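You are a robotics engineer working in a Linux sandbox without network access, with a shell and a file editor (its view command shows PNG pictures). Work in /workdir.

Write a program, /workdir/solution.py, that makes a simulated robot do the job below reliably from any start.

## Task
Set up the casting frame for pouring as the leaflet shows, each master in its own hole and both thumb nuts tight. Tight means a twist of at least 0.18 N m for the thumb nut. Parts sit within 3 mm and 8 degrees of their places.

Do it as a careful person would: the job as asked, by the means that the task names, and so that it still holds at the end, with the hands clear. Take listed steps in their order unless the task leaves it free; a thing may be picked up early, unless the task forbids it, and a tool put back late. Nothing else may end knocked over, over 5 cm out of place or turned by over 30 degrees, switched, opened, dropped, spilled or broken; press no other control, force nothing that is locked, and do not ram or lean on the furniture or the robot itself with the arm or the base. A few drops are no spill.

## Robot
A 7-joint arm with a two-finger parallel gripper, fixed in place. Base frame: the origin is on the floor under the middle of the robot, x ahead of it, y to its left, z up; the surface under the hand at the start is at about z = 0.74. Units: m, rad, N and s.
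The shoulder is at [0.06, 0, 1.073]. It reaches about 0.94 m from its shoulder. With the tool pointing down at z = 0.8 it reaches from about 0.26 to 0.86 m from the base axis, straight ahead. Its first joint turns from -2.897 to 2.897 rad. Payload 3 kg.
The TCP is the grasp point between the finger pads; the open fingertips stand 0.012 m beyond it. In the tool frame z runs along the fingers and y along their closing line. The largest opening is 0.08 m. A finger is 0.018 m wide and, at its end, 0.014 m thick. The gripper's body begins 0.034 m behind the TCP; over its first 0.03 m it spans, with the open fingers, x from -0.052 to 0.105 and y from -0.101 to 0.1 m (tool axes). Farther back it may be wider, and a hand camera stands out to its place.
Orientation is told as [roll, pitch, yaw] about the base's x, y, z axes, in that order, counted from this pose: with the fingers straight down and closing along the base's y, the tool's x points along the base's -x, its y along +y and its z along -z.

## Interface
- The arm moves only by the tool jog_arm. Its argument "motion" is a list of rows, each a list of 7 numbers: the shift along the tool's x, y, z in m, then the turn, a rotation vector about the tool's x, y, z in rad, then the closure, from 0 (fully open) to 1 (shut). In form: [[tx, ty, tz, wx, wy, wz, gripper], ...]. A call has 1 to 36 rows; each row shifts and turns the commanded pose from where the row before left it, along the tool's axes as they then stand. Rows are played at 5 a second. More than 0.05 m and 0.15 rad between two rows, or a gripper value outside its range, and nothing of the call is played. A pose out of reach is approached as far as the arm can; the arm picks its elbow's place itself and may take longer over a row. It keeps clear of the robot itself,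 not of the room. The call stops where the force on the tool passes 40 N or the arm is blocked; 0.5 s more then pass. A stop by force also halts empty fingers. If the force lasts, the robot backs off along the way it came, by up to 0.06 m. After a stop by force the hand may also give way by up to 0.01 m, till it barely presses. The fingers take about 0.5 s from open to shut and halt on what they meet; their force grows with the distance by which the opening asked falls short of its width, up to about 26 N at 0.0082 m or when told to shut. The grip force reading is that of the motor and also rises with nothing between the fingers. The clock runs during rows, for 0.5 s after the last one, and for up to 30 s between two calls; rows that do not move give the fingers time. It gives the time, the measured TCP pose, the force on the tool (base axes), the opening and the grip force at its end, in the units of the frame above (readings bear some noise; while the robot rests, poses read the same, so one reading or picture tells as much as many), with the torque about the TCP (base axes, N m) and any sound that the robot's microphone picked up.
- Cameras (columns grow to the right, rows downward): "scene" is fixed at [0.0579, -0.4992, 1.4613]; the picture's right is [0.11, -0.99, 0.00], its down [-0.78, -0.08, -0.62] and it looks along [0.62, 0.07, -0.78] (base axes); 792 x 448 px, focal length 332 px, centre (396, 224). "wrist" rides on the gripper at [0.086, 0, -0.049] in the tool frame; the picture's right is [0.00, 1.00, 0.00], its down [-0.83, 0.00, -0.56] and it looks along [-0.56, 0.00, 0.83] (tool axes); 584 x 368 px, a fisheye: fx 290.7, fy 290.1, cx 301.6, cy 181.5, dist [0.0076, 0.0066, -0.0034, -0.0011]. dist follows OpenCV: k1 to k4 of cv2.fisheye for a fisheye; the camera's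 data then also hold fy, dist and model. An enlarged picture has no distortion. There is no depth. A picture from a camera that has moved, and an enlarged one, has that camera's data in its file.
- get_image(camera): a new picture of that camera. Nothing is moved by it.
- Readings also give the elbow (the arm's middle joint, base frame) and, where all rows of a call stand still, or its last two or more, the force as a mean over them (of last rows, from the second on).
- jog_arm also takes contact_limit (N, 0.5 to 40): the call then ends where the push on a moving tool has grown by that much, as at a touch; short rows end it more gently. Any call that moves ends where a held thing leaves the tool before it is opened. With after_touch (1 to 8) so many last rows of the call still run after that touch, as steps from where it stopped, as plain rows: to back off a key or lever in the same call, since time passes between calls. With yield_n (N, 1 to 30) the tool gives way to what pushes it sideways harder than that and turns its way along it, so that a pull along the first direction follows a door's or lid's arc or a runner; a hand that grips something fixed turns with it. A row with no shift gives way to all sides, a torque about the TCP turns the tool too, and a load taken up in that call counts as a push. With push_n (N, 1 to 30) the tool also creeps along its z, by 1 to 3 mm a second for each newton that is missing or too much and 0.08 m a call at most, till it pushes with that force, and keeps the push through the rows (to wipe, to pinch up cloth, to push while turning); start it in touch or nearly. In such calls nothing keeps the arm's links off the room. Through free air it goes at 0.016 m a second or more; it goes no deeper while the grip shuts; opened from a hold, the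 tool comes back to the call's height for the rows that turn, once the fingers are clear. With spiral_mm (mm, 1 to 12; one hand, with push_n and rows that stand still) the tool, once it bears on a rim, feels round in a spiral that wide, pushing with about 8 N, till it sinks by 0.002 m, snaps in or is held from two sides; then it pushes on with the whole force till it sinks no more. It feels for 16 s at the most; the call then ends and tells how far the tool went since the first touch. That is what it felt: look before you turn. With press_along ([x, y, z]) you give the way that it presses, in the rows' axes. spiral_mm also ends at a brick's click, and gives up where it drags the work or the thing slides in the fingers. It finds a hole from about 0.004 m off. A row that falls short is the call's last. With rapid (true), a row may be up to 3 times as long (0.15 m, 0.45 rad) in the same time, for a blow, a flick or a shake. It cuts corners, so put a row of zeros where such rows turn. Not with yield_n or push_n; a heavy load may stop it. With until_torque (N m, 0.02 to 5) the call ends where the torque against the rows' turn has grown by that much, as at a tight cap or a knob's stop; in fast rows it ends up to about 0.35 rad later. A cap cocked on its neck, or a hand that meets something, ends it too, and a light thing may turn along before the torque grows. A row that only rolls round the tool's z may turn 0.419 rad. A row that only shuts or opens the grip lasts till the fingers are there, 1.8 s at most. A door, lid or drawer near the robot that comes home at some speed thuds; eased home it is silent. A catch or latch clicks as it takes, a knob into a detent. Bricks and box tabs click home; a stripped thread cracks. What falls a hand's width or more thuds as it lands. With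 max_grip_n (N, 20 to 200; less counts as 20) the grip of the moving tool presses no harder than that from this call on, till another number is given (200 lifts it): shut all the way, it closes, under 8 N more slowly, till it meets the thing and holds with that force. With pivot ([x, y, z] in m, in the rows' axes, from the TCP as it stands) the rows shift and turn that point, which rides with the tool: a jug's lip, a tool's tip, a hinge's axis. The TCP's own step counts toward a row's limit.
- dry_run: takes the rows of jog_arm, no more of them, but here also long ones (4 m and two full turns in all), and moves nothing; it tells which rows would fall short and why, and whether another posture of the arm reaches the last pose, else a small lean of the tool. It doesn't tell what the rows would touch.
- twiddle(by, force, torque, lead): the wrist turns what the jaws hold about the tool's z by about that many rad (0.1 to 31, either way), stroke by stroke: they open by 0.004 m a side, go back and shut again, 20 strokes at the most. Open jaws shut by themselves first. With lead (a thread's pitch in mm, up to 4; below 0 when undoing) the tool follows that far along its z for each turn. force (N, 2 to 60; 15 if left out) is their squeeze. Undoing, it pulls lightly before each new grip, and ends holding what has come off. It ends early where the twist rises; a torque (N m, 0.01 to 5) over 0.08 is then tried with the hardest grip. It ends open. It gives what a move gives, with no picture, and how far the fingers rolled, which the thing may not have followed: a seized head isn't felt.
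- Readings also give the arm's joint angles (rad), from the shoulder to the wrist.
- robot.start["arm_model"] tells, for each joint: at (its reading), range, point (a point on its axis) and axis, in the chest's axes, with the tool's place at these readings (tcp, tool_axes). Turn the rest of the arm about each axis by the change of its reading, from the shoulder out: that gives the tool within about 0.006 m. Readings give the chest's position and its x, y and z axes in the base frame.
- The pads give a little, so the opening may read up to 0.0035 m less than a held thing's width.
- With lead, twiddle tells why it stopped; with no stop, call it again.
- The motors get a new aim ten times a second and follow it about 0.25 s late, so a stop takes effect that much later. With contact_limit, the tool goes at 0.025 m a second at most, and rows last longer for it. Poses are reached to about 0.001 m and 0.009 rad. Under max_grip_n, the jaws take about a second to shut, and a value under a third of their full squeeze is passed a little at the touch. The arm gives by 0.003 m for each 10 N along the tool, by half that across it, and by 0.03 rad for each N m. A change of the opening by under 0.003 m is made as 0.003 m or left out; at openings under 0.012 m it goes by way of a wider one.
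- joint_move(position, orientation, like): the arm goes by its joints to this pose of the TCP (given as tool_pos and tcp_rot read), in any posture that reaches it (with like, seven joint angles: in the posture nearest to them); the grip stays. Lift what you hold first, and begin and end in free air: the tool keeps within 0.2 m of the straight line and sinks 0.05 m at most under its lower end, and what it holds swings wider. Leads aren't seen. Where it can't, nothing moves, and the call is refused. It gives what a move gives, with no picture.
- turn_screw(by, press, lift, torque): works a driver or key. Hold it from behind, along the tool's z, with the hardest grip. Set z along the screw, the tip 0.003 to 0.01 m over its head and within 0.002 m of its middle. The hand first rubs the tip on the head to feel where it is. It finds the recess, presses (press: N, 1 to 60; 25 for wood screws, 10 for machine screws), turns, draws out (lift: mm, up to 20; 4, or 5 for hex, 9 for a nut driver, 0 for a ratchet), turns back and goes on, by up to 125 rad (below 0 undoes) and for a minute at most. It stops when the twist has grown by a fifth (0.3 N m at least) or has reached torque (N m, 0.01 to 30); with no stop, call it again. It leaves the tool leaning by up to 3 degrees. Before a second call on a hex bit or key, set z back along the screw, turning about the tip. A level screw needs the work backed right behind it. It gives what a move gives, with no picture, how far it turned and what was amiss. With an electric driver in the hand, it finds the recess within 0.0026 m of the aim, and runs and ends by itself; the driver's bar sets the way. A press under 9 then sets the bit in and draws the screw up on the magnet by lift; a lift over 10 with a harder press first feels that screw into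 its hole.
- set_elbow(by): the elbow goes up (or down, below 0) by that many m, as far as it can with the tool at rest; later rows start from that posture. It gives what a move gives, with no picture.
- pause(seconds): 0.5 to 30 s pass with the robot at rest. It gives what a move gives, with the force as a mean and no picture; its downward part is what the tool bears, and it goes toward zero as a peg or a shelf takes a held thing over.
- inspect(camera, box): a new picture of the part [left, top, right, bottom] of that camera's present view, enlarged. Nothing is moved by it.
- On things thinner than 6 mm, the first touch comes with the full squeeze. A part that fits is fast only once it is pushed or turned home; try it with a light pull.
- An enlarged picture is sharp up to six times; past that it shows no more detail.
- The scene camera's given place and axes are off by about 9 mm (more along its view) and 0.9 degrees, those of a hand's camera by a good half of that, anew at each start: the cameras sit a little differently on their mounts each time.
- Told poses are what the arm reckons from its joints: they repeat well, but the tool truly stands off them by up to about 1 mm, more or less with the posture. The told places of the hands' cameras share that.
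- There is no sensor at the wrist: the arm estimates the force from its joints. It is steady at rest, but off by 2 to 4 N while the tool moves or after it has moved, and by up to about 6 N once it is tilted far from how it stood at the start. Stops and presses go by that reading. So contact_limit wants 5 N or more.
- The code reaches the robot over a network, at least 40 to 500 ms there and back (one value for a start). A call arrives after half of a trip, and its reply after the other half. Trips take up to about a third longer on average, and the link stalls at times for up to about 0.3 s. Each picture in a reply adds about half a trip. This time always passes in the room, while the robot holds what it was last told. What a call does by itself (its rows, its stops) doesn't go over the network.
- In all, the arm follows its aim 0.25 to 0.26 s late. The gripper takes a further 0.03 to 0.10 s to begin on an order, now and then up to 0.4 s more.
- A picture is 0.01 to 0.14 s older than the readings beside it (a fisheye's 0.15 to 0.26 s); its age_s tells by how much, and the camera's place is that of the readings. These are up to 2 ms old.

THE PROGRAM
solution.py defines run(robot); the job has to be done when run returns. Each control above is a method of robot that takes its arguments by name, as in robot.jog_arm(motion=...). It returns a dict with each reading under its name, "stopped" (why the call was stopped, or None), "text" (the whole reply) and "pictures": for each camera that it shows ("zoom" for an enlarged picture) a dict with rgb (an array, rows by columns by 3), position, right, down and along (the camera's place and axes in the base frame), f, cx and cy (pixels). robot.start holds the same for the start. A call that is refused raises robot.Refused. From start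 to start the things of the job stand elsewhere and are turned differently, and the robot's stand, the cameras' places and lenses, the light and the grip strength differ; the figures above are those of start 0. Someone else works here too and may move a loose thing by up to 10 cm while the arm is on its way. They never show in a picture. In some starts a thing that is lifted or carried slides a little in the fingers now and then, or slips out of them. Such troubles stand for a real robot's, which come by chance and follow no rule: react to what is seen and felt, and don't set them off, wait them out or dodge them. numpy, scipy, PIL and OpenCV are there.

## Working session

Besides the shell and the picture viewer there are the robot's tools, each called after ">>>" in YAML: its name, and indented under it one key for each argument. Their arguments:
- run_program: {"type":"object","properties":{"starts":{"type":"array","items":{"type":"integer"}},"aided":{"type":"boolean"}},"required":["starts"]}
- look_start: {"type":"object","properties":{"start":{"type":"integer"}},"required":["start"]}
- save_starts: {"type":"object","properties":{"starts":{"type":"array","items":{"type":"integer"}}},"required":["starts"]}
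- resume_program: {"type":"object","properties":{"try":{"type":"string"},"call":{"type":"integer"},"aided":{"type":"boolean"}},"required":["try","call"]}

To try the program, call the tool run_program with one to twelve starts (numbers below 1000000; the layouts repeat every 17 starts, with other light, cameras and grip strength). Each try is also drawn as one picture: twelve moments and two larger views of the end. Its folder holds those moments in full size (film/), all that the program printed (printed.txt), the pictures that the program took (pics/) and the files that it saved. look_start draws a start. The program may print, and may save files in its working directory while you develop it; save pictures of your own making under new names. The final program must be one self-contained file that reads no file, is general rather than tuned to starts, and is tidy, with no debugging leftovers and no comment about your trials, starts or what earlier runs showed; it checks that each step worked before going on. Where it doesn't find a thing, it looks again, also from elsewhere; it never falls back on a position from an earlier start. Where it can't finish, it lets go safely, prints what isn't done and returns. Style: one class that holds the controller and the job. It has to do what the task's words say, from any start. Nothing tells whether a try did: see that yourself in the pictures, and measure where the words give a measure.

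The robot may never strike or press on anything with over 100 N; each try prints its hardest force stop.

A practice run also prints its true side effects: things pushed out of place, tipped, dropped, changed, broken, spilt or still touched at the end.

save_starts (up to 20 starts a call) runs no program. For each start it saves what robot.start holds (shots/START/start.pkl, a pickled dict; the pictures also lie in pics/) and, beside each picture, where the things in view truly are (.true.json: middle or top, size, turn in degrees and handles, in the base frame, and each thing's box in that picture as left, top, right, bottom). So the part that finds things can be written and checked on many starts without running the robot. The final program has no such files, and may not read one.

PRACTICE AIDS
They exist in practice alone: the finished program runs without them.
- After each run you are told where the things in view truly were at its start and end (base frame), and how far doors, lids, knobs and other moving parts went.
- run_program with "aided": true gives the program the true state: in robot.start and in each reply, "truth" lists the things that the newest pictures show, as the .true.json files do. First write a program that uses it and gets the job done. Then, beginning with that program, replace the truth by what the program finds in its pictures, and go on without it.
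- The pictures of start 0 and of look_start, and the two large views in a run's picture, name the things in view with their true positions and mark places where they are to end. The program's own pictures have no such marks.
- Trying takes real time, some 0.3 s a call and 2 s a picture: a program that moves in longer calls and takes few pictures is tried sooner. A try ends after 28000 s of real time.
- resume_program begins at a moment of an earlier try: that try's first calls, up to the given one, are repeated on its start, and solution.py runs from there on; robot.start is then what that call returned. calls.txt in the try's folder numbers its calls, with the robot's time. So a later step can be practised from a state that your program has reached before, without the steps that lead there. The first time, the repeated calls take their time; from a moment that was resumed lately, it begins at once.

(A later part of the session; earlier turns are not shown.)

```bash
cd /workdir && wc -l src/*.py && cat build.sh && cat src/a_head.py src/b_shapes.py
```

```text
   98 src/a_head.py
  197 src/b_shapes.py
  150 src/c_arm.py
  337 src/d_see.py
  251 src/e_survey.py
  248 src/f_plan.py
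  411 src/g_job.py
 1692 total
#!/bin/sh
# ./build.sh final | dev [extra.py]
cd /workdir
if [ "$1" = final ]; then cat src/*.py > solution.py; else cat src/*.py dev/harness.py $2 > solution.py; fi
python3 -m py_compile solution.py && wc -l solution.py
"""Sets up the casting frame: masters, walls, clamp bar and thumb nuts, in the leaflet's order.

Every part is measured by fitting its shape to the wrist camera's pictures: on the table, in the
fingers and at its place. Poses are 4 x 4 matrices in m; the parts' dimensions are given in mm.
"""
from itertools import chain, islice, product
from types import SimpleNamespace

import cv2
import numpy as np
from scipy import ndimage
from scipy.spatial import ConvexHull, cKDTree
from scipy.spatial.transform import Rotation

MM = 1e-3
UP = np.array([0.0, 0.0, 1.0])
SHOULDER = np.array([0.06, 0.0, 0.0])
FINGERS_DOWN = np.diag([-1.0, 1.0, -1.0, 1.0])


def pose(at=(0, 0, 0), turn=(0, 0, 0)):
    """The pose with this place and rotation vector."""
    matrix = np.eye(4)
    matrix[:3, :3] = Rotation.from_rotvec(np.array(turn, float)).as_matrix()
    matrix[:3, 3] = at
    return matrix


def upright(at, yaw):
    return pose(at, yaw * UP)


def inverse(matrix):
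    return np.linalg.inv(matrix)


def carry(matrix, points):
    return np.asarray(points, float) @ matrix[:3, :3].T + matrix[:3, 3]


def shifted(matrix, by):
    return pose(by) @ matrix


def about(point, turn):
    """The move that turns things about a point."""
    return pose(point, turn) @ pose(-np.asarray(point))


def turn_of(matrix):
    return Rotation.from_matrix(matrix[..., :3, :3]).as_rotvec()


def yaw_of(matrix):
    return np.arctan2(matrix[1, 0], matrix[0, 0])


def tilt_of(matrix):
    return np.arccos(np.clip(matrix[2, 2], -1, 1))


def wrap(angle):
    return (angle + np.pi) % (2 * np.pi) - np.pi


def norm(vectors):
    return np.linalg.norm(vectors, axis=-1)


def heading(angle):
    return np.array([np.cos(angle), np.sin(angle), 0.0])


def polar(point):
    """Bearing and distance from the shoulder's upright axis."""
    x, y = point[0] - SHOULDER[0], point[1] - SHOULDER[1]
    return np.arctan2(y, x), np.hypot(x, y)


def to_course(tool):
    """A tool pose as bearing, distance, height, lean (two numbers) and roll, in which paths are drawn."""
    bearing, distance = polar(tool[:3, 3])
    local = upright((0, 0, 0), -bearing) @ tool @ FINGERS_DOWN
    axis = np.cross(UP, local[:3, 2])
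    lean = axis / max(norm(axis), 1e-9) * tilt_of(local)
    roll = yaw_of(pose(turn=-lean) @ local)
    return np.array([bearing, distance, tool[2, 3], lean[0], lean[1], wrap(roll - MID_ROLL) + MID_ROLL])


def from_course(course):
    bearing, distance, height, side, forward, roll = course
    return (upright(SHOULDER + distance * heading(bearing) + height * UP, bearing)
            @ pose(turn=(side, forward, 0)) @ upright((0, 0, 0), roll) @ FINGERS_DOWN)


MID_ROLL = 0.785
CAMERA = pose((0.086, 0, -0.049))
CAMERA[:3, :3] = np.array([[0, -0.8277, -0.5611], [1, 0, 0], [0, -0.5611, 0.8277]]) / np.hypot(0.8277, 0.5611)


def ball(x, y, z, *radii):
    count = 260 if max(radii) > 5 else 70
    height = (np.arange(count) + 0.5) * 2 / count - 1
    around = np.arange(count) * np.pi * (3 - np.sqrt(5))
    unit = np.c_[np.sqrt(1 - height ** 2) * np.cos(around), np.sqrt(1 - height ** 2) * np.sin(around), height]
    return (unit * radii * (1 + 1.5 / count) + [x, y, z]) * MM


def rod(*ends):
    return np.vstack([ball(*ends[:4]), ball(*ends[4:])])


def drum(*levels, x=0):
    """A round piece through these heights and radii."""
    ring = np.array([heading(angle) for angle in np.arange(40) * np.pi / 20])
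    return np.vstack([ring * radius + [x, 0, z] for z, radius in zip(levels[::2], levels[1::2])]) * MM


def block(xs, ys, zs):
    return np.array([(x, y, z) for x in xs for y in ys for z in zs]) * MM


def pair(piece, axis=0):
    return piece, piece * np.where(np.arange(3) == axis, -1, 1)


def skin(pieces, spacing):
    """Points about this far apart on the faces of convex pieces."""
    points = []
    for piece in pieces:
        for a, b, c in piece[ConvexHull(piece).simplices]:
            count = int(max(norm(b - a), norm(c - a), norm(c - b)) / spacing) + 1
            u, v = np.array(np.triu_indices(count + 1))[..., None] / count
            points.append(a + (b - a) * u + (c - a) * (1 - v))
    points = np.vstack(points)
    return points[np.unique(np.round(points / spacing), axis=0, return_index=True)[1]]


def before_lens(piece, depths):
    """What is left of a convex piece where its corners' depths are positive."""
    front = depths > 0
    shares = depths[front, None] / (depths[front, None] - depths[~front])
    cuts = piece[front, None] + shares[..., None] * (piece[~front] - piece[front, None])
    return np.vstack([piece[front], cuts.reshape(-1, 3)])


def figure(*pieces):
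    """A master's origin is the end of its peg, and it faces along -y."""
    return [drum(0, 4, 1.1, 5, 6, 5), drum(6.1, 10, 16.3, 10, 17, 9.2), *pieces]


def long_wall():
    def length(x0, x1):
        return np.vstack([block((x0, x1), (-3, 3), (0, 70)), block((x0 + 1, x1 - 1), (-1.5, 1.5), (72,))])
    return [block((-95, 95), (-3, 3), (0, 36)), length(-76.1, 76.1), *pair(length(82.9, 95))]


def short_wall():
    return [block((-61, 61), (-3, 3), (36, 72)), block((-42.1, 42.1), (-3, 3), (0, 72)),
            *pair(block((48.9, 61), (-3, 3), (0, 72)))]


def fingers(opening):
    half = opening / 2 / MM
    pad = block((-9, 9), (half, half + 14), (-6, 12))
    link = np.vstack([block((-9, 9), (half + 6, half + 14), (-6,)), block((-11, 11), (half + 12, half + 26), (-25, -34))])
    return [*pair(pad, 1), *pair(link, 1)]


def kind(colour, pieces, turns, family):
    """A sort of part. `turns` tells in how many turns about its upright axis it looks the same, 0 if in all."""
    corners = np.vstack(pieces)
    corners = corners[ConvexHull(corners).vertices]
    return SimpleNamespace(colour=colour, pieces=pieces, turns=turns, family=family, corners=corners,
                           middle=UP * corners[:, 2].max() / 2, radius=np.ptp(corners, axis=0).max() / 2,
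                           small=family in ("master", "nut"), sunk=11 * MM if family == "wall" else -1,
                           skin=skin(pieces, 1.5 * MM))


KINDS = {
    "cone": kind("white", figure(drum(17, 9.1, 27.8, 4.9)), 0, "master"),
    "pawn": kind("green", figure(
        ball(0, 0, 51.5, 7.1), ball(0, 0, 43, 7.8, 7.8, 1.5), drum(23, 7.4, 43, 3.0),
        ball(0, 0, 18, 12.5, 12.5, 6)), 0, "master"),
    "mushroom": kind("red", figure(
        ball(0, 0, 41.5, 13.1, 13.1, 6.8), drum(18, 5, 38, 3.5), ball(0, 0, 17.3, 10, 10, 1.9),
        rod(7.4, -3.7, 19.3, 1.9, 10.1, -5, 27.5, 1.8), ball(9.7, -4.9, 27.3, 4.1, 4.1, 2.5)), 1, "master"),
    "penguin": kind("blue", figure(
        rod(0, -6.1, 47.5, 2.1, 0, -12.4, 46.5, 0.4), ball(0, 0, 29.8, 10.2, 9.4, 15.8), ball(0, -0.9, 47.5, 6.8),
        *pair(rod(9.1, 0, 39, 2.7, 14.1, 0.7, 25.5, 1.3)), *pair(ball(4.1, -7.8, 17.5, 2.8, 4.5, 1.2)),
        ball(0, 9.6, 18.2, 3.6, 4.2, 1.9)), 1, "master"),
    "owl": kind("purple", figure(
        ball(0, 0, 31.5, 11.8, 10.5, 17.3), ball(0, -0.9, 48, 10.5, 9.1, 8.3), *pair(rod(5.6, 0, 52.2, 3, 9.1, 0, 58.5, 0.7)),
        *pair(ball(10.5, 1.2, 32.5, 2.8, 7, 11.2)), *pair(ball(4.1, -8.5, 18.2, 3.2, 3.9, 1.7)),
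        rod(0, -9.1, 47.2, 1.9, 0, -11.6, 44.5, 0.5)), 1, "master"),
    "cat": kind("yellow", figure(
        ball(0, 1.9, 26.6, 9.2, 10.3, 11.1), ball(0, -1.5, 36.6, 6.5, 6.2, 8.1), ball(0, -3.4, 46.6, 6.9, 6.1, 5.8),
        *pair(rod(3.6, -2.6, 49.3, 2.5, 5.3, -2.6, 54.8, 0.7)), *pair(rod(2.9, -5.5, 34, 2.5, 3, -7.1, 18, 2.6)),
        *pair(ball(6.6, -1.4, 18, 2.8, 7, 2.2)), rod(0, 11.6, 19, 1.5, 9.4, 10, 18.4, 1.8),
        rod(9.4, 10, 18.4, 1.8, 12.2, 0.7, 18.4, 1.8), rod(12.2, 0.7, 18.4, 1.8, 11.1, -7, 18.6, 0.6)), 1, "master"),
    "rabbit": kind("pink", figure(
        ball(0, 2.2, 24.1, 8, 10.2, 9), ball(0, -4.7, 35.1, 5.5, 6.6, 5.1), *pair(ball(2.9, -1.4, 45.1, 1.9, 1.4, 7.8)),
        ball(0, 12.8, 21.2, 2.9), *pair(rod(2.6, -6.3, 27.6, 1.6, 2.3, -7.6, 17.8, 2.1)),
        *pair(ball(5.8, -0.9, 17.9, 2.7, 8.1, 2.3))), 1, "master"),
    "long wall": kind("teal", long_wall(), 2, "wall"),
    "short wall": kind("orange", short_wall(), 2, "wall"),
    "clamp bar": kind("black", [block((-119, 119), (-10, 10), (0, 12))], 2, "bar"),
    "thumb nut": kind("yellow or glare", [drum(0, 9, 4, 9), drum(4, 14.6, 4.6, 15.1, 13.4, 15.1, 14, 14.6)], 0, "nut"),
}
# To the pads, the penguin with its flippers, feet and tail is one lump.
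KINDS["penguin"].skin = skin([*KINDS["penguin"].pieces[:3], np.vstack(KINDS["penguin"].pieces[3:])], 1.5 * MM)

# The leaflet's steps: each part's x, y, z and turn on the plate, whose FRONT label lies towards -y.
STEPS = [
    [("cone", 54, 20, 10, 0), ("mushroom", -18, 20, 10, 0), ("penguin", -54, 20, 10, 0), ("pawn", 18, 20, 10, 0)],
    [("cone", -54, -20, 10, 0), ("rabbit", 54, -20, 10, 0), ("owl", -18, -20, 10, 0), ("cat", 18, -20, 10, 0)],
    [("long wall", 0, 45.5, 8.8, 0), ("long wall", 0, -45.5, 8.8, 0)],
    [("short wall", 79.5, 0, 8.8, 90), ("short wall", -79.5, 0, 8.8, 90)],
    [("clamp bar", 0, 0, 80.8, 0)],
    [("thumb nut", -106, 0, 92.8, 0), ("thumb nut", 106, 0, 92.8, 0)],
]
PLATE_TOP, STUD_TOP = 16 * MM, 107 * MM
PLATE = kind("grey", [block((-122, 122), (-70, 70), (0, 16))], 1, "plate")
STUDS = pair(drum(16, 4, 105, 4, 107, 2.6, x=106))
PLATE_SKIN = np.vstack([PLATE.skin, skin(STUDS, 1.5 * MM)])
LABEL = kind("label", [block((-24, 24), (-66, -54), (15.8, 16))], 1, "label")
LEAFLET = kind("grey", [carry(pose((0, 0, 2 * MM), (-np.pi / 6, 0, 0)), block((-211, 211), (0, 3), (0, 300)))], 1, "leaflet")

# The hand's points with the fingers shut, and the way each moves as they open.
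FINGER = np.vstack([block(np.linspace(-wide, wide, 7), np.linspace(inner, outer, 6), (z,)) for z, wide, inner, outer in (
    (12, 9, 0, 14), (6, 9, 0, 14), (0, 9, 0, 14), (-6, 9, 0, 14), (-11, 9.5, 6, 17), (-16, 10, 8, 20), (-21, 10.5, 10, 23),
    (-25, 11, 12, 26), (-30, 11, 12, 26))])
BODY = np.vstack([
    block(np.linspace(-24, 24, 10), np.linspace(-104, 104, 41), (-34,)),
    block((-24, 24), np.linspace(-104, 104, 41), (-42, -50)),
    block((-32, 32), np.linspace(-104, 104, 31), (-60, -75, -97)),
    block(np.linspace(-52, -28, 5), np.linspace(-20, 20, 7), (-46, -65, -83)),
    block(np.linspace(32, 85, 9), (-12, 0, 12), (-75,)),
    *[block((x,), np.linspace(-12, 12, 5), (z,)) for x, z in ((79, -66), (89, -60), (99, -53), (106, -63), (112, -74))],
    drum(-115, 46, -150, 60, -200, 60)])
HAND = np.vstack([*pair(FINGER, 1), BODY])
HAND_TRAVEL = np.outer(np.repeat([0.5, -0.5, 0], [len(FINGER), len(FINGER), len(BODY)]), [0, 1, 0])
WRIST = ball(0, 0, 0, 60)[:130:2]

# The survey's map of the table.
CELL = 4 * MM
GRID = np.stack(np.meshgrid(np.arange(-0.5, 1.1, CELL), np.arange(-1.05, 1.05, CELL), [0]), -1)[:, :, 0]


def plate_edges():
    """Points on the edges of the plate's top faces, with the directions that lead off those faces."""
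    marks = []

    def rectangle(x0, x1, y0, y1, sign=1):
        for side, x, y in (-sign, x0, y0), (sign, x1, y1):
            marks.extend((u, y, 0, side) for u in np.linspace(x0 + 3, x1 - 3, int(x1 - x0) // 6))
            marks.extend((x, v, side, 0) for v in np.linspace(y0 + 3, y1 - 3, int(y1 - y0) // 5))

    for xs in (-121, -83.5), (-75.5, 75.5), (83.5, 121):
        for ys in (-69, -49.5), (-41.5, 41.5), (49.5, 69):
            rectangle(*xs, *ys)
    rectangle(-24, 24, -66, -54, -1)
    for _, x, y, _, _ in STEPS[0] + STEPS[1]:
        marks.extend((x + 6.1 * u, y + 6.1 * v, -u, -v) for u, v, _ in map(heading, np.arange(16) * np.pi / 8))
    marks = np.array(marks)
    return np.c_[marks[:, :2] * MM, np.full(len(marks), PLATE_TOP)], np.c_[marks[:, 2:], np.zeros(len(marks))]


PLATE_EDGES, PLATE_EDGE_NORMALS = plate_edges()

# Ranges of hue (degrees), saturation, and brightness as a share of the table's.
COLOURS = {
    "wood": (25, 50, 0.22, 0.6, 0.15, 9), "yellow": (28, 60, 0.66, 1, 0.2, 9), "orange": (8, 26, 0.62, 1, 0.15, 9),
    "red": (348, 367, 0.6, 1, 0.15, 9), "pink": (320, 358, 0.28, 0.62, 0.3, 9), "purple": (248, 305, 0.28, 1, 0.1, 9),
    "blue": (208, 242, 0.36, 1, 0.12, 9), "teal": (162, 198, 0.42, 1, 0.1, 9), "green": (75, 145, 0.33, 1, 0.1, 9),
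    "grey": (0, 360, 0, 0.22, 0.35, 9), "white": (0, 360, 0, 0.26, 0.8, 9), "black": (0, 360, 0, 0.6, 0, 0.33),
    "label": (340, 375, 0.22, 1, 0.3, 9), "glare": (48, 72, 0.25, 1, 1.1, 9),
}
WOOD_RATIOS = np.array([1.145, 1.0, 0.712])

SURVEY_RINGS = (0.5, 0.22), (0.66, 0.1)
PITCHES = 0, -12, 12, -24, 24, -35, 35, -45, 45
GRIP, TIGHT, LEAD = 26, 0.35, 1.25 * MM
MOST_SETBACKS, MOST_MOVES = 30, 16
LEVEL = 9, 9, 0.15, 0.02, 0.02, 5
RELEASE, PRESS, RAKE, UPRIGHT_REACH = 7 * MM, 2 * MM, 60 * MM, 0.78

# How far over its seat a part first meets the frame, how far over it it may be let go, and the push (N) it may get.
INSERTIONS = {"master": (6 * MM, 2.5 * MM, 11), "long wall": (8 * MM, 3 * MM, 12), "short wall": (72 * MM, 3 * MM, 12),
              "clamp bar": (27 * MM, 4 * MM, 10), "thumb nut": (15 * MM, 11 * MM, 7)}
# Where to try next, along the tool's level x and y, when a part is stopped at its entry.
ASIDE = np.array([(0, 0), (0, 0), (1, 0), (-1, 0), (0, 0.8), (0, -0.8), (2, 0), (-2, 0), (1, 1.5), (-1, -1.5)]) * MM
# How far (mm, degrees) a part may sit off its grasp, along and about the tool's axes: as a rule, and once it has slid.
IN_HAND_SPREADS = {True: ((1, 0.6, 0.25, 3, 1.2, 3), (6, 1, 9, 8, 15, 8)),
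                   False: ((0.3, 0.1, 0.2, 0.1, 0.5, 0.15), (6, 0.1, 6, 0.1, 6, 0.15))}
```

```bash
cd /workdir && cat src/c_arm.py src/d_see.py
```

```text
class Setback(Exception):
    """A move or a check went wrong, and the part has to be taken up anew."""


class Unfinished(Exception):
    """The job can't go on."""


class FrameSetter:
    """The controller and the job."""

    def __init__(self, robot):
        self.robot = robot
        self.reading = robot.start
        self.closure = 0.0
        self.offset = np.zeros(6)
        self.mount = np.eye(4)
        self.gains = np.ones(3, np.float32)
        self.table = 0.74
        self.plate = self.leaflet = self.bare = self.raised = None
        self.parts = [SimpleNamespace(name=name, kind=KINDS[name], step=step, pose=None, done=False, moves=0, tried=[], missed=[],
                                      place=upright(np.array(at) * MM, np.radians(turn)))
                      for step, places in enumerate(STEPS) for name, *at, turn in places]
        self.held = self.in_hand = self.gripped = self.contact = None
        self.plate_drawn = 0.0
        self.unsure, self.tight, self.reviewed = True, False, 1
        self.known_grasps = {}
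        self.lens = self.make_view(robot.start["pictures"]["wrist"])

    # ---- The arm

    def told_pose(self):
        turn = Rotation.from_euler("xyz", self.reading["tcp_rot"]).as_rotvec()
        return pose(self.reading["tool_pos"], turn) @ FINGERS_DOWN

    def tool(self):
        """The tool's pose in the frame in which the wrist camera's place is told."""
        tool = self.told_pose()
        tool[:3, :3] = pose(turn=self.offset[3:])[:3, :3] @ tool[:3, :3]
        return shifted(tool, self.offset[:3])

    def jog(self, path, step=0.045, rest=0, **options):
        """Goes through these poses in straight lines. Tells why it was stopped, or None."""
        rows, here = [], self.tool()
        for goal in path:
            move = inverse(here) @ goal
            shift, turn = move[:3, 3], turn_of(move)
            count = int(max(1, np.ceil(norm(shift) / step), np.ceil(norm(turn) / min(0.14, 12 * step))))
            for row in range(count):
                along = pose(turn=turn * row / count)[:3, :3].T @ shift / count
                rows.append([*map(float, along), *map(float, turn / count), self.closure])
            here = goal
        rows += [[0.0] * 6 + [self.closure]] * rest
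        for first in range(0, len(rows), 36):
            self.reading = self.robot.jog_arm(motion=rows[first:first + 36], **options)
            if self.reading["stopped"]:
                break
        return self.reading["stopped"]

    def set_opening(self, opening, **options):
        self.closure = float(np.clip(1 - opening / 0.08, 0, 1))
        self.jog([], rest=1, **options)

    def links(self, angles):
        """Tool places and axes, and the joints' axes and points, for rows of joint angles."""
        model = self.robot.start["arm_model"]
        axes, origin = np.tile(np.eye(3), (len(angles), 1, 1)), np.tile(self.robot.start["chest position"], (len(angles), 1))
        joint_axes, joint_points = [], []
        for joint, (axis, point, at) in enumerate(zip(model["axis"], np.array(model["point"]), model["at"])):
            axis = np.array(axis) / norm(axis)
            joint_axes.append(axes @ axis)
            joint_points.append(axes @ point + origin)
            axes = axes @ Rotation.from_rotvec(np.outer(angles[:, joint] - at, axis)).as_matrix()
            origin = joint_points[-1] - axes @ point
        return (axes @ np.array(model["tcp"]) + origin, axes @ np.array(model["tool_axes"]).T,
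                np.stack(joint_axes, 1), np.stack(joint_points, 1))

    def postures(self, tools):
        """Joint angles for these tool poses, and which of the poses are within easy reach."""
        tools = np.array(tools)
        limits = np.array(self.robot.start["arm_model"]["range"]) + [0.15, -0.15]
        limits[3, 0] = 0.68
        usual = np.array([[course[0], 0.4, 0, 1.9, 0, 0.8, -course[5]] for course in map(to_course, tools)])
        angles = np.clip(usual, *limits.T)
        free = np.ones(angles.shape)
        for _ in range(40):
            place, axes, joint_axes, joint_points = self.links(angles)
            error = np.c_[tools[:, :3, 3] - place, 0.3 * turn_of(tools[:, :3, :3] @ axes.transpose(0, 2, 1))]
            rates = np.concatenate([np.cross(joint_axes, place[:, None] - joint_points), 0.3 * joint_axes], 2)
            rates *= free[..., None]
            step = (rates @ np.linalg.solve(rates.transpose(0, 2, 1) @ rates + 2e-4 * np.eye(6), error[..., None]))[..., 0]
            wanted = angles + step / np.maximum(1, np.abs(step).max(1, keepdims=True) / 0.3)
            angles = np.clip(wanted, *limits.T)
            free = np.where(angles == wanted, 1.0, 0.3)
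        return angles, (norm(error) < 0.7 * MM) & (np.abs(angles[:, 2]) < 0.7)

    # ---- Pictures

    def make_view(self, picture):
        told = pose(picture["position"])
        left, _, right = np.linalg.svd(np.array([picture["right"], picture["down"], picture["along"]]).T)
        told[:3, :3] = left @ right
        return SimpleNamespace(rgb=picture["rgb"], told=told, tool=told @ inverse(CAMERA), opening=self.reading["width"],
                               focal=np.array([picture["f"], picture.get("fy", picture["f"])]), dist=picture.get("dist"),
                               centre=np.array([picture["cx"], picture["cy"]]), maps={})

    def snap(self, point=None, radius=None):
        """A wrist picture: the whole of it, or enlarged to this radius around a point."""
        if point is None:
            view = self.make_view(self.robot.get_image(camera="wrist")["pictures"]["wrist"])
        else:
            self.lens.told = self.tool() @ CAMERA
            size = np.array(self.lens.rgb.shape[1::-1])
            half = np.clip(self.lens.focal[0] * np.arctan(radius / norm(point - self.lens.told[:3, 3])), 48, 165)
            middle = np.clip(self.project(self.lens, point), half, size - half)
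            box = [int(edge) for edge in (*(middle - half), *(middle + half))]
            view = self.make_view(self.robot.inspect(camera="wrist", box=box)["pictures"]["zoom"])
        told = self.told_pose()
        seen = np.r_[view.tool[:3, 3] - told[:3, 3], turn_of(view.tool @ inverse(told))]
        self.offset += 0.4 * (seen - self.offset)
        return view

    def camera(self, view):
        return view.told @ self.mount

    def project(self, view, points):
        camera = self.camera(view)
        local = (np.asarray(points) - camera[:3, 3]) @ camera[:3, :3]
        if view.dist is None:
            return view.centre + view.focal * local[..., :2] / np.maximum(local[..., 2:], 1e-3)
        radius = norm(local[..., :2])[..., None] + 1e-12
        angle = np.arctan2(radius, local[..., 2:])
        bent = angle * np.polyval([*view.dist[::-1], 1], np.minimum(angle, 1.4) ** 2)
        return view.centre + view.focal * local[..., :2] * bent / radius

    def rays(self, view, pixels):
        flat = (np.asarray(pixels, float) - view.centre) / view.focal
        if view.dist is not None:
            bent = angle = norm(flat)[..., None] + 1e-12
            for _ in range(5):
                angle = bent / np.polyval([*view.dist[::-1], 1], angle ** 2)
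            flat = flat * np.tan(np.minimum(angle, 1.5)) / bent
        local = np.concatenate([flat, np.ones_like(flat[..., :1])], -1)
        return local / norm(local)[..., None] @ self.camera(view)[:3, :3].T

    def on_level(self, view, pixels, height):
        origin, rays = self.camera(view)[:3, 3], self.rays(view, pixels)
        return origin + rays * (height - origin[2]) / np.minimum(rays[..., 2:], -1e-3)

    def balance(self, views):
        """Takes the camera's colour cast from the table's wood."""
        colours = np.vstack([view.rgb[::4, ::4].reshape(-1, 3) for view in views]) + 1.0
        ratios = colours / colours[:, 1:2]
        wood = (np.abs(np.log(ratios / WOOD_RATIOS)) < [0.15, 1, 0.2]).all(1) & (colours[:, 1] > 40)
        if wood.any():
            self.gains = (WOOD_RATIOS / np.median(ratios[wood], 0)).astype(np.float32)

    def smooth(self, view):
        if "smooth" not in view.maps:
            view.maps["smooth"] = cv2.GaussianBlur(view.rgb.astype(np.float32), (0, 0), 0.8) * self.gains
        return view.maps["smooth"]

    def colour(self, view, name):
        """1 where the picture has this colour, else 0."""
        if "tones" not in view.maps:
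            hue, saturation, value = cv2.split(cv2.cvtColor(self.smooth(view), cv2.COLOR_RGB2HSV))
            wood = (hue > 28) & (hue < 46) & (saturation > 0.28) & (saturation < 0.55)
            view.maps["tones"] = hue, saturation, value / (np.median(value[wood]) if wood.mean() > 0.03 else 150)
        if " or " in name:
            return np.maximum.reduce([self.colour(view, either) for either in name.split(" or ")])
        if name not in view.maps:
            hue, saturation, value = view.maps["tones"]
            first, last, dull, rich, dark, bright = COLOURS[name]
            view.maps[name] = (((hue - first) % 360 <= last - first) & (saturation >= dull) & (saturation <= rich)
                               & (value >= dark) & (value <= bright)).astype(np.uint8)
        return view.maps[name]

    @staticmethod
    def read(image, pixels):
        pixels = np.asarray(pixels, np.float32)
        return cv2.remap(image, pixels[..., 0], pixels[..., 1], cv2.INTER_LINEAR, borderMode=cv2.BORDER_REPLICATE)

    @staticmethod
    def look_up(image, pixels, beyond):
        column, row = np.moveaxis(np.round(np.clip(pixels, -9, 9999)).astype(int), -1, 0)
        inside = (column >= 0) & (row >= 0) & (column < image.shape[1]) & (row < image.shape[0])
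        return np.where(inside, image[row * inside, column * inside], beyond)

    def metres_per_pixel(self, view, points):
        return norm(points - self.camera(view)[:3, 3]) / view.focal[0]

    def outline(self, view, pieces, placed):
        """A shape's silhouette, with points on its rim (in the shape's frame), their pixels and outward normals."""
        mask = np.zeros(view.rgb.shape[:2], np.uint8)
        to_camera = inverse(self.camera(view)) @ placed
        rims = [(np.zeros((0, 3)), np.zeros((0, 2)), np.zeros((0, 2)))]
        for piece in pieces:
            piece = before_lens(piece, carry(to_camera, piece)[:, 2] - 0.01)
            if len(piece) < 4:
                continue
            local = carry(to_camera, piece)
            flat = (local[:, :2] / local[:, 2:] * view.focal).astype(np.float32)
            loop = cv2.convexHull(flat, returnPoints=False)[:, 0]
            loop = np.r_[loop, loop[0]]
            run = np.r_[0, np.cumsum(norm(np.diff(local[loop] / norm(local[loop])[:, None], axis=0)))] * view.focal[0]
            stops = np.linspace(0, run[-1], int(np.clip(run[-1] / 3, 12, 500)), endpoint=False)
            points = np.stack([np.interp(np.r_[stops, run[:-1]], run, column) for column in piece[loop].T], 1)
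            pixels = np.clip(self.project(view, carry(placed, points)), -3000, 3000)
            cv2.fillPoly(mask, [np.round(pixels[np.argsort(np.r_[stops, run[:-1]])] * 16).astype(np.int32)], 1, shift=4)
            points, pixels = points[:len(stops)], pixels[:len(stops)]
            along = np.roll(pixels, -1, 0) - np.roll(pixels, 1, 0)
            rims.append((points, pixels, along[:, ::-1] * [1, -1] / (norm(along)[:, None] + 1e-9)))
        points, pixels, normals = map(np.vstack, zip(*rims))
        outer = self.look_up(mask, pixels + 2 * normals, 1) == 0
        return mask, points[outer], pixels[outer], normals[outer]

    def hand_cover(self, view):
        if "hand" not in view.maps:
            mask = self.outline(view, [*fingers(view.opening), block((-24, 24), (-104, 104), (-50, -34))], view.tool)[0]
            mask = cv2.dilate(mask, np.ones((int(view.focal[0] / 45) | 1,) * 2))
            if view.dist is not None:
                rows, columns = np.indices(mask.shape)
                mask[np.hypot(columns - view.centre[0], rows - view.centre[1]) > 0.98 * view.focal[0]] = 1
            view.maps["hand"] = mask
        return view.maps["hand"]

    def cover(self, view, behind, *subjects):
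        """The pixels in which the hand, or something known that stands before this point, is in the way."""
        mask, eye = self.hand_cover(view).copy(), self.camera(view)[:3, 3]
        things = [(part.kind.pieces, part.pose, part.kind.skin[::11]) for part in self.parts
                  if part.pose is not None and not any(part is subject for subject in subjects)]
        if self.plate is not None:
            things += [([stud], self.plate, stud) for stud in STUDS]
        for pieces, placed, points in things:
            sights = carry(placed, points) - eye
            if behind is None or norm(sights[(sights @ (behind - eye) / norm(sights)).argmax()]) < norm(behind - eye):
                mask |= cv2.dilate(self.outline(view, pieces, placed)[0], np.ones((5, 5)))
        return mask

    def share_in_view(self, view, hidden, part):
        mask = self.outline(view, part.kind.pieces, part.pose)[0]
        return (mask > hidden).sum() / max(mask.sum(), 1)

    # ---- Fitting shapes to pictures

    @staticmethod
    def peak_offset(strength, index):
        rows = np.arange(len(index))
        index = np.clip(index, 1, strength.shape[1] - 2)
        before, at, after = (strength[rows, index + step] for step in (-1, 0, 1))
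        return index + np.clip(0.5 * (after - before) / np.maximum(2 * at - before - after, 1e-6), -1, 1)

    def match_rim(self, view, shape, placed, hidden, reach, by_colour):
        """Pairs the points on a part's rim with the picture's nearest edges, of its colour or of any kind."""
        _, points, pixels, normals = self.outline(view, shape.pieces, placed)
        clear = (self.look_up(hidden, pixels + 3 * normals, 1) | self.look_up(hidden, pixels - 3 * normals, 1)) == 0
        clear &= points[:, 2] > shape.sunk
        points, pixels, normals = points[clear], pixels[clear], normals[clear]
        if len(points) < 5:
            return None
        scale = self.metres_per_pixel(view, carry(placed, points))
        span = max(reach / np.median(scale), 2.5)
        steps = np.linspace(-span - 2, span + 2, 31)
        line = pixels[:, None] + steps[:, None] * normals[:, None]
        if by_colour:
            profile = self.read(self.colour(view, shape.colour).astype(np.float32), line)
            strength, least = -ndimage.gaussian_filter1d(profile, 2, axis=1, order=1, mode="nearest"), 0.08
        else:
            strength, least = norm(np.gradient(self.read(self.smooth(view), line), steps, axis=1)), 3.0
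        index = (strength * np.exp(-0.5 * (steps / span) ** 2)).argmax(1)
        found = (strength[np.arange(len(index)), index] > least) & (index > 0) & (index < 30)
        offsets = steps[0] + self.peak_offset(strength, index) * (steps[1] - steps[0])
        return SimpleNamespace(view=view, points=points[found], normals=normals[found], scale=scale[found], tried=len(points),
                               edges=(pixels + offsets[:, None] * normals)[found])

    def misfit(self, matches, placed):
        return np.concatenate([((self.project(match.view, carry(placed, match.points)) - match.edges) * match.normals).sum(1)
                               * match.scale for match in matches])

    def solve(self, matches, model, values, spreads, reach):
        """Moves the values that `model` turns into a pose so that the matches fit, as far as their spreads allow."""
        if not matches:
            return values
        noise = np.concatenate([0.12 * MM + 0.25 * match.scale for match in matches])
        share = np.concatenate([np.full(len(match.points), 20 / max(match.tried, 60)) for match in matches])
        for _ in range(3):
            misfit = self.misfit(matches, model(values))
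            slopes = np.stack([self.misfit(matches, model(values + 1e-5 * unit)) - misfit for unit in np.eye(len(values))], 1) / 1e-5
            weights = share / noise ** 2 / (1 + (misfit / (noise + 0.3 * reach)) ** 2) ** 2
            values = values - np.linalg.solve(slopes.T @ (slopes * weights[:, None]) + np.diag(spreads ** -2.0),
                                              slopes.T @ (weights * misfit) + values / spreads ** 2)
        return values

    def agreement(self, matches, placed):
        """The share of the visible edge that the pictures confirm."""
        if not matches:
            return 0.0
        tolerance = np.concatenate([0.3 * MM + 0.5 * match.scale for match in matches])
        return np.exp(-0.5 * (self.misfit(matches, placed) / tolerance) ** 2).sum() / sum(match.tried for match in matches)

    def fit(self, shape, views, covers, start, spreads, frame=None, coarse=(10, 5, 2.5)):
        """Refines a part's pose. The spreads (mm, degrees) tell how far it may be off along and about the frame's axes."""
        frame = pose(start[:3, 3]) if frame is None else frame
        spreads = np.r_[np.array(spreads[:3]) * MM, np.radians(spreads[3:])]

        def model(values):
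            return frame @ pose(values[:3], values[3:]) @ inverse(frame) @ start

        values = np.zeros(6)
        for reach, by_colour in [(reach * MM, True) for reach in coarse] + [(1.5 * MM, False), (0.7 * MM, False), (0.7 * MM, False)]:
            matches = [self.match_rim(view, shape, model(values), hidden, reach, by_colour) for view, hidden in zip(views, covers)]
            matches = [match for match in matches if match]
            values = self.solve(matches, model, values, spreads, reach)
        placed = model(values)
        return placed, self.agreement(matches, placed) * min(1, self.filling(shape, views, covers, placed) / 0.7)

    def filling(self, shape, views, covers, placed):
        """The share of a part's visible silhouette that has its colour."""
        coloured = visible = 0
        for view, hidden in zip(views, covers):
            inside = self.outline(view, shape.pieces, placed)[0] > hidden
            coloured += self.colour(view, "grey" if shape.colour == "white" else shape.colour)[inside].sum()
            visible += inside.sum()
        return coloured / max(visible, 1)

    def guess_poses(self, shape, views, covers, point):
        """Poses in which a part would touch the planes that graze the patches of its colour around this point."""
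        normals, levels = [], []
        for view, hidden in zip(views, covers):
            patch = cv2.morphologyEx(self.colour(view, shape.colour) & ~hidden, cv2.MORPH_OPEN, np.ones((2, 2)))
            labels = cv2.connectedComponents(patch)[1]
            rows, columns = np.nonzero(labels)
            away = norm(np.c_[columns, rows] - self.project(view, point)) * self.metres_per_pixel(view, point)
            near = labels[rows, columns][away < shape.radius]
            if len(near) < 20:
                continue
            pixels = np.c_[columns, rows][(labels[rows, columns] == np.bincount(near).argmax()) & (away < 2.2 * shape.radius)]
            for way in map(heading, np.arange(20) * np.pi / 10):
                extreme = pixels[(pixels @ way[:2]).argmax()]
                if not self.look_up(hidden, extreme + 3 * way[:2], 1):
                    normal = np.cross(*self.rays(view, [extreme, extreme + [way[1], -way[0]]]))
                    normals.append(normal / norm(normal))
                    levels.append(normals[-1] @ self.camera(view)[:3, 3])
        if len(normals) < 20:
            return []
        normals = np.array(normals)
        turns = self.attitudes(shape)
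        room = levels - (np.einsum("hij,ki->hkj", turns, normals) @ shape.corners[::len(shape.corners) // 250 + 1].T).max(2)
        weights = np.ones(room.shape)
        for _ in range(4):
            places = np.linalg.solve(np.einsum("hk,ki,kj->hij", weights, normals, normals) + 1e-6 * np.eye(3),
                                     ((weights * room) @ normals)[..., None])[..., 0]
            errors = np.abs(places @ normals.T - room)
            weights = 1 / (1 + errors / MM)
        guesses = []
        for best in np.argsort(np.minimum(errors, 4 * MM).mean(1))[:150]:
            guess = pose(places[best], turn_of(turns[best]))
            if len(guesses) < 5 and all(self.turn_between(shape, guess, other) > 0.6 for other in guesses):
                guesses.append(guess)
        return guesses

    @staticmethod
    def attitudes(shape):
        spins = np.arange(0, 360 // shape.turns, 20) if shape.turns else [0]
        angles = [(way, tilt, spin) for tilt in (0, 35, 60, 80, 100, 180) for spin in spins
                  for way in (np.arange(0, 360, 20) if tilt % 180 else (0, 10))]
        return Rotation.from_euler("ZXZ", angles, degrees=True).as_matrix()

    @staticmethod
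    def nearest_twin(shape, wanted, actual):
        """Of the poses that look the same as the wanted one, the one that is turned most like the actual one."""
        between = inverse(wanted) @ actual
        spin = np.arctan2(between[1, 0] - between[0, 1], between[0, 0] + between[1, 1])
        if shape.turns:
            spin = np.round(spin * shape.turns / (2 * np.pi)) * 2 * np.pi / shape.turns
        return wanted @ upright((0, 0, 0), spin)

    def turn_between(self, shape, one, other):
        return norm(turn_of(inverse(self.nearest_twin(shape, one, other)) @ other))

    def plausibility(self, shape, placed):
        """Speaks for a small part that stands, and that rests on the table, in a hole or on the plate."""
        gaps = carry(placed, shape.corners)[:, 2].min() - self.table - np.array([0, 10 * MM, PLATE_TOP])
        return -shape.small * (25 * min(*np.abs(gaps), 4 * MM) + 0.03 * (tilt_of(placed) > 0.5))

    def fit_anew(self, shape, views, point, remembered, subject=None):
        """The pose that suits the pictures best, however the part stands or lies, and how well it suits them."""
        def best_of(fits):
            return max(fits, key=lambda fit: fit[1] + self.plausibility(shape, fit[0]))

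        covers = [self.cover(view, point, subject) for view in views]
        spreads = (9, 9, 9, 9, 9, 20) if shape.small else (9, 9, 3, 1.5, 1.5, 5)
        if shape.small:
            guesses = [pose((*point[:2], self.table)), *self.guess_poses(shape, views, covers, point)]
        else:
            guesses = [start @ about(shape.middle, (np.pi, 0, 0)) for start in remembered if tilt_of(start) > 0.5]
        placed, score = best_of([self.fit(shape, views, covers, start, spreads) for start in [*guesses, *remembered]]
                                + [self.fit(shape, views, covers, start, (2, 2, 2, 3, 3, 5), coarse=()) for start in remembered])
        if shape.turns == 1 and score > 0.25:
            spun = [self.fit(shape, views, covers, placed @ upright((0, 0, 0), spin), spreads, coarse=(4, 3))
                    for spin in np.arange(1, 8) * np.pi / 4]
            placed, score = best_of([(placed, score), *spun])
        if tilt_of(placed) < 0.06 and abs(placed[2, 3] - self.table) < 2 * MM:
            standing = upright((*carry(placed, shape.middle)[:2], self.table), yaw_of(placed))
            placed, score = self.fit(shape, views, covers, standing, (9, 9, 0.1, 0.1, 0.1, 20), coarse=())
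        return placed, score

    # ---- The plate

    def search_plate(self, view, hidden, plate):
        """The plate's pose within 2 cm and 4 degrees of this one that lays its edges on the picture's."""
        across, down = np.meshgrid(np.arange(-145, 146), np.arange(-93, 94))
        level = np.stack([across * MM, down * MM, np.full(across.shape, PLATE_TOP)], -1)
        pixels = self.project(view, carry(plate, level))
        image, clear = self.read(self.smooth(view), pixels), self.look_up(hidden, pixels, 1) == 0
        slopes = [ndimage.gaussian_filter(np.minimum(norm(np.gradient(image, axis=axis)), 15) * clear, 0.8) for axis in (1, 0)]
        slopes = [(slope - ndimage.uniform_filter(slope, 15)).astype(np.float32) for slope in slopes]
        best = (-np.inf, plate)
        for yaw in np.radians(np.arange(-4, 4.1, 0.8)):
            columns, rows = np.round(carry(upright((0, 0, 0), yaw), PLATE_EDGES)[:, :2].T / MM + [[127], [78]]).astype(int)
            total = 0
            for axis, slope in enumerate(slopes):
                template = np.zeros((157, 255), np.float32)
                template[rows, columns] = PLATE_EDGE_NORMALS[:, axis] ** 2
                total = total + cv2.matchTemplate(slope, template, cv2.TM_CCORR)
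            _, score, _, (column, row) = cv2.minMaxLoc(total)
            if score > best[0]:
                best = score, plate @ upright(((column - 18) * MM, (row - 15) * MM, 0), yaw)
        return best[1]

    def match_plate(self, view, hidden, plate, reach):
        """Pairs the plate's edge points with the first edge that is met on the way off the flat top."""
        steps = np.linspace(-reach - 0.4 * MM, reach + 0.4 * MM, 33)
        sideways = np.cross(PLATE_EDGE_NORMALS, UP)
        lines = PLATE_EDGES[:, None] + steps[:, None] * PLATE_EDGE_NORMALS[:, None]
        pixels = self.project(view, carry(plate, lines))
        along = self.project(view, carry(plate, PLATE_EDGES + 0.5 * MM * sideways)) - pixels[:, 16]
        profile = sum(self.read(self.smooth(view), pixels + side * along[:, None]) for side in (-2, -1, 0, 1, 2)) / 5
        strength = norm(np.gradient(profile, axis=1)) / (norm(pixels[:, 17] - pixels[:, 16])[:, None] + 1e-6)
        peaks = ((strength[:, 1:-1] >= strength[:, :-2]) & (strength[:, 1:-1] > strength[:, 2:])
                 & (strength[:, 1:-1] > np.maximum(3.5, 0.4 * strength.max(1, keepdims=True))))
        offsets = steps[0] + self.peak_offset(strength, peaks.argmax(1) + 1) * (steps[1] - steps[0])
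        edges = self.project(view, carry(plate, PLATE_EDGES + offsets[:, None] * PLATE_EDGE_NORMALS))
        clear = (self.look_up(hidden, pixels[:, ::8], 1) == 0).all(1)
        found = clear & peaks.any(1)
        return SimpleNamespace(view=view, points=PLATE_EDGES[found], edges=edges[found], tried=max(clear.sum(), 40),
                               normals=(along[:, ::-1] * [1, -1] / (norm(along)[:, None] + 1e-9))[found],
                               scale=self.metres_per_pixel(view, carry(plate, PLATE_EDGES[found])))

    def fit_plate(self, views, start, spreads=LEVEL):
        """The plate's pose in these pictures, how well it suits them, and the matches."""
        covers = [self.cover(view, None) for view in views]
        start = self.search_plate(views[0], covers[0], start)
        spreads = np.r_[np.array(spreads[:3]) * MM, np.radians(spreads[3:])]
        values = np.zeros(6)
        for reach in 1.8 * MM, 1.2 * MM, 0.9 * MM:
            matches = [self.match_plate(view, hidden, start @ pose(values[:3], values[3:]), reach) for view, hidden in zip(views, covers)]
            values = self.solve(matches, lambda moved: start @ pose(moved[:3], moved[3:]), values, spreads, 0.5 * reach)
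        plate = start @ pose(values[:3], values[3:])
        return plate, self.agreement(matches, plate) * min(1, self.filling(PLATE, views, covers, plate) / 0.7), matches

    def calibrate(self, views):
        """Finds how the wrist camera really sits, from pictures of the plate taken from several sides."""
        fits = [self.fit_plate([view], self.plate, (9, 9, 9, 1.5, 1.5, 5)) for view in views]
        matches = [fit[2][0] for fit in fits if fit[1] > 0.3]
        if len(matches) < 3:
            return False
        start, values = self.plate, np.zeros(12)
        spreads = np.r_[20 * MM, 20 * MM, 4 * MM, 1e-3, 1e-3, 0.1, [8 * MM] * 3, [0.015] * 3]

        def model(values):
            self.mount = pose(values[6:9], values[9:])
            return start @ pose(values[:3], values[3:6])

        for reach in 40 * MM, 10 * MM, 2 * MM:
            values = self.solve(matches, model, values, spreads, reach)
        for reach in 1.5 * MM, 1.0 * MM, 0.9 * MM:
            self.plate = model(values)
            for view in views:
                view.maps.pop("hand", None)
            matches = [self.match_plate(view, self.cover(view, None), self.plate, reach) for view in views]
            values = self.solve(matches, model, values, spreads, 0.5 * reach)
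        self.plate = model(values)
        self.table = self.plate[2, 3]
        return self.agreement(matches, self.plate) > 0.35
```

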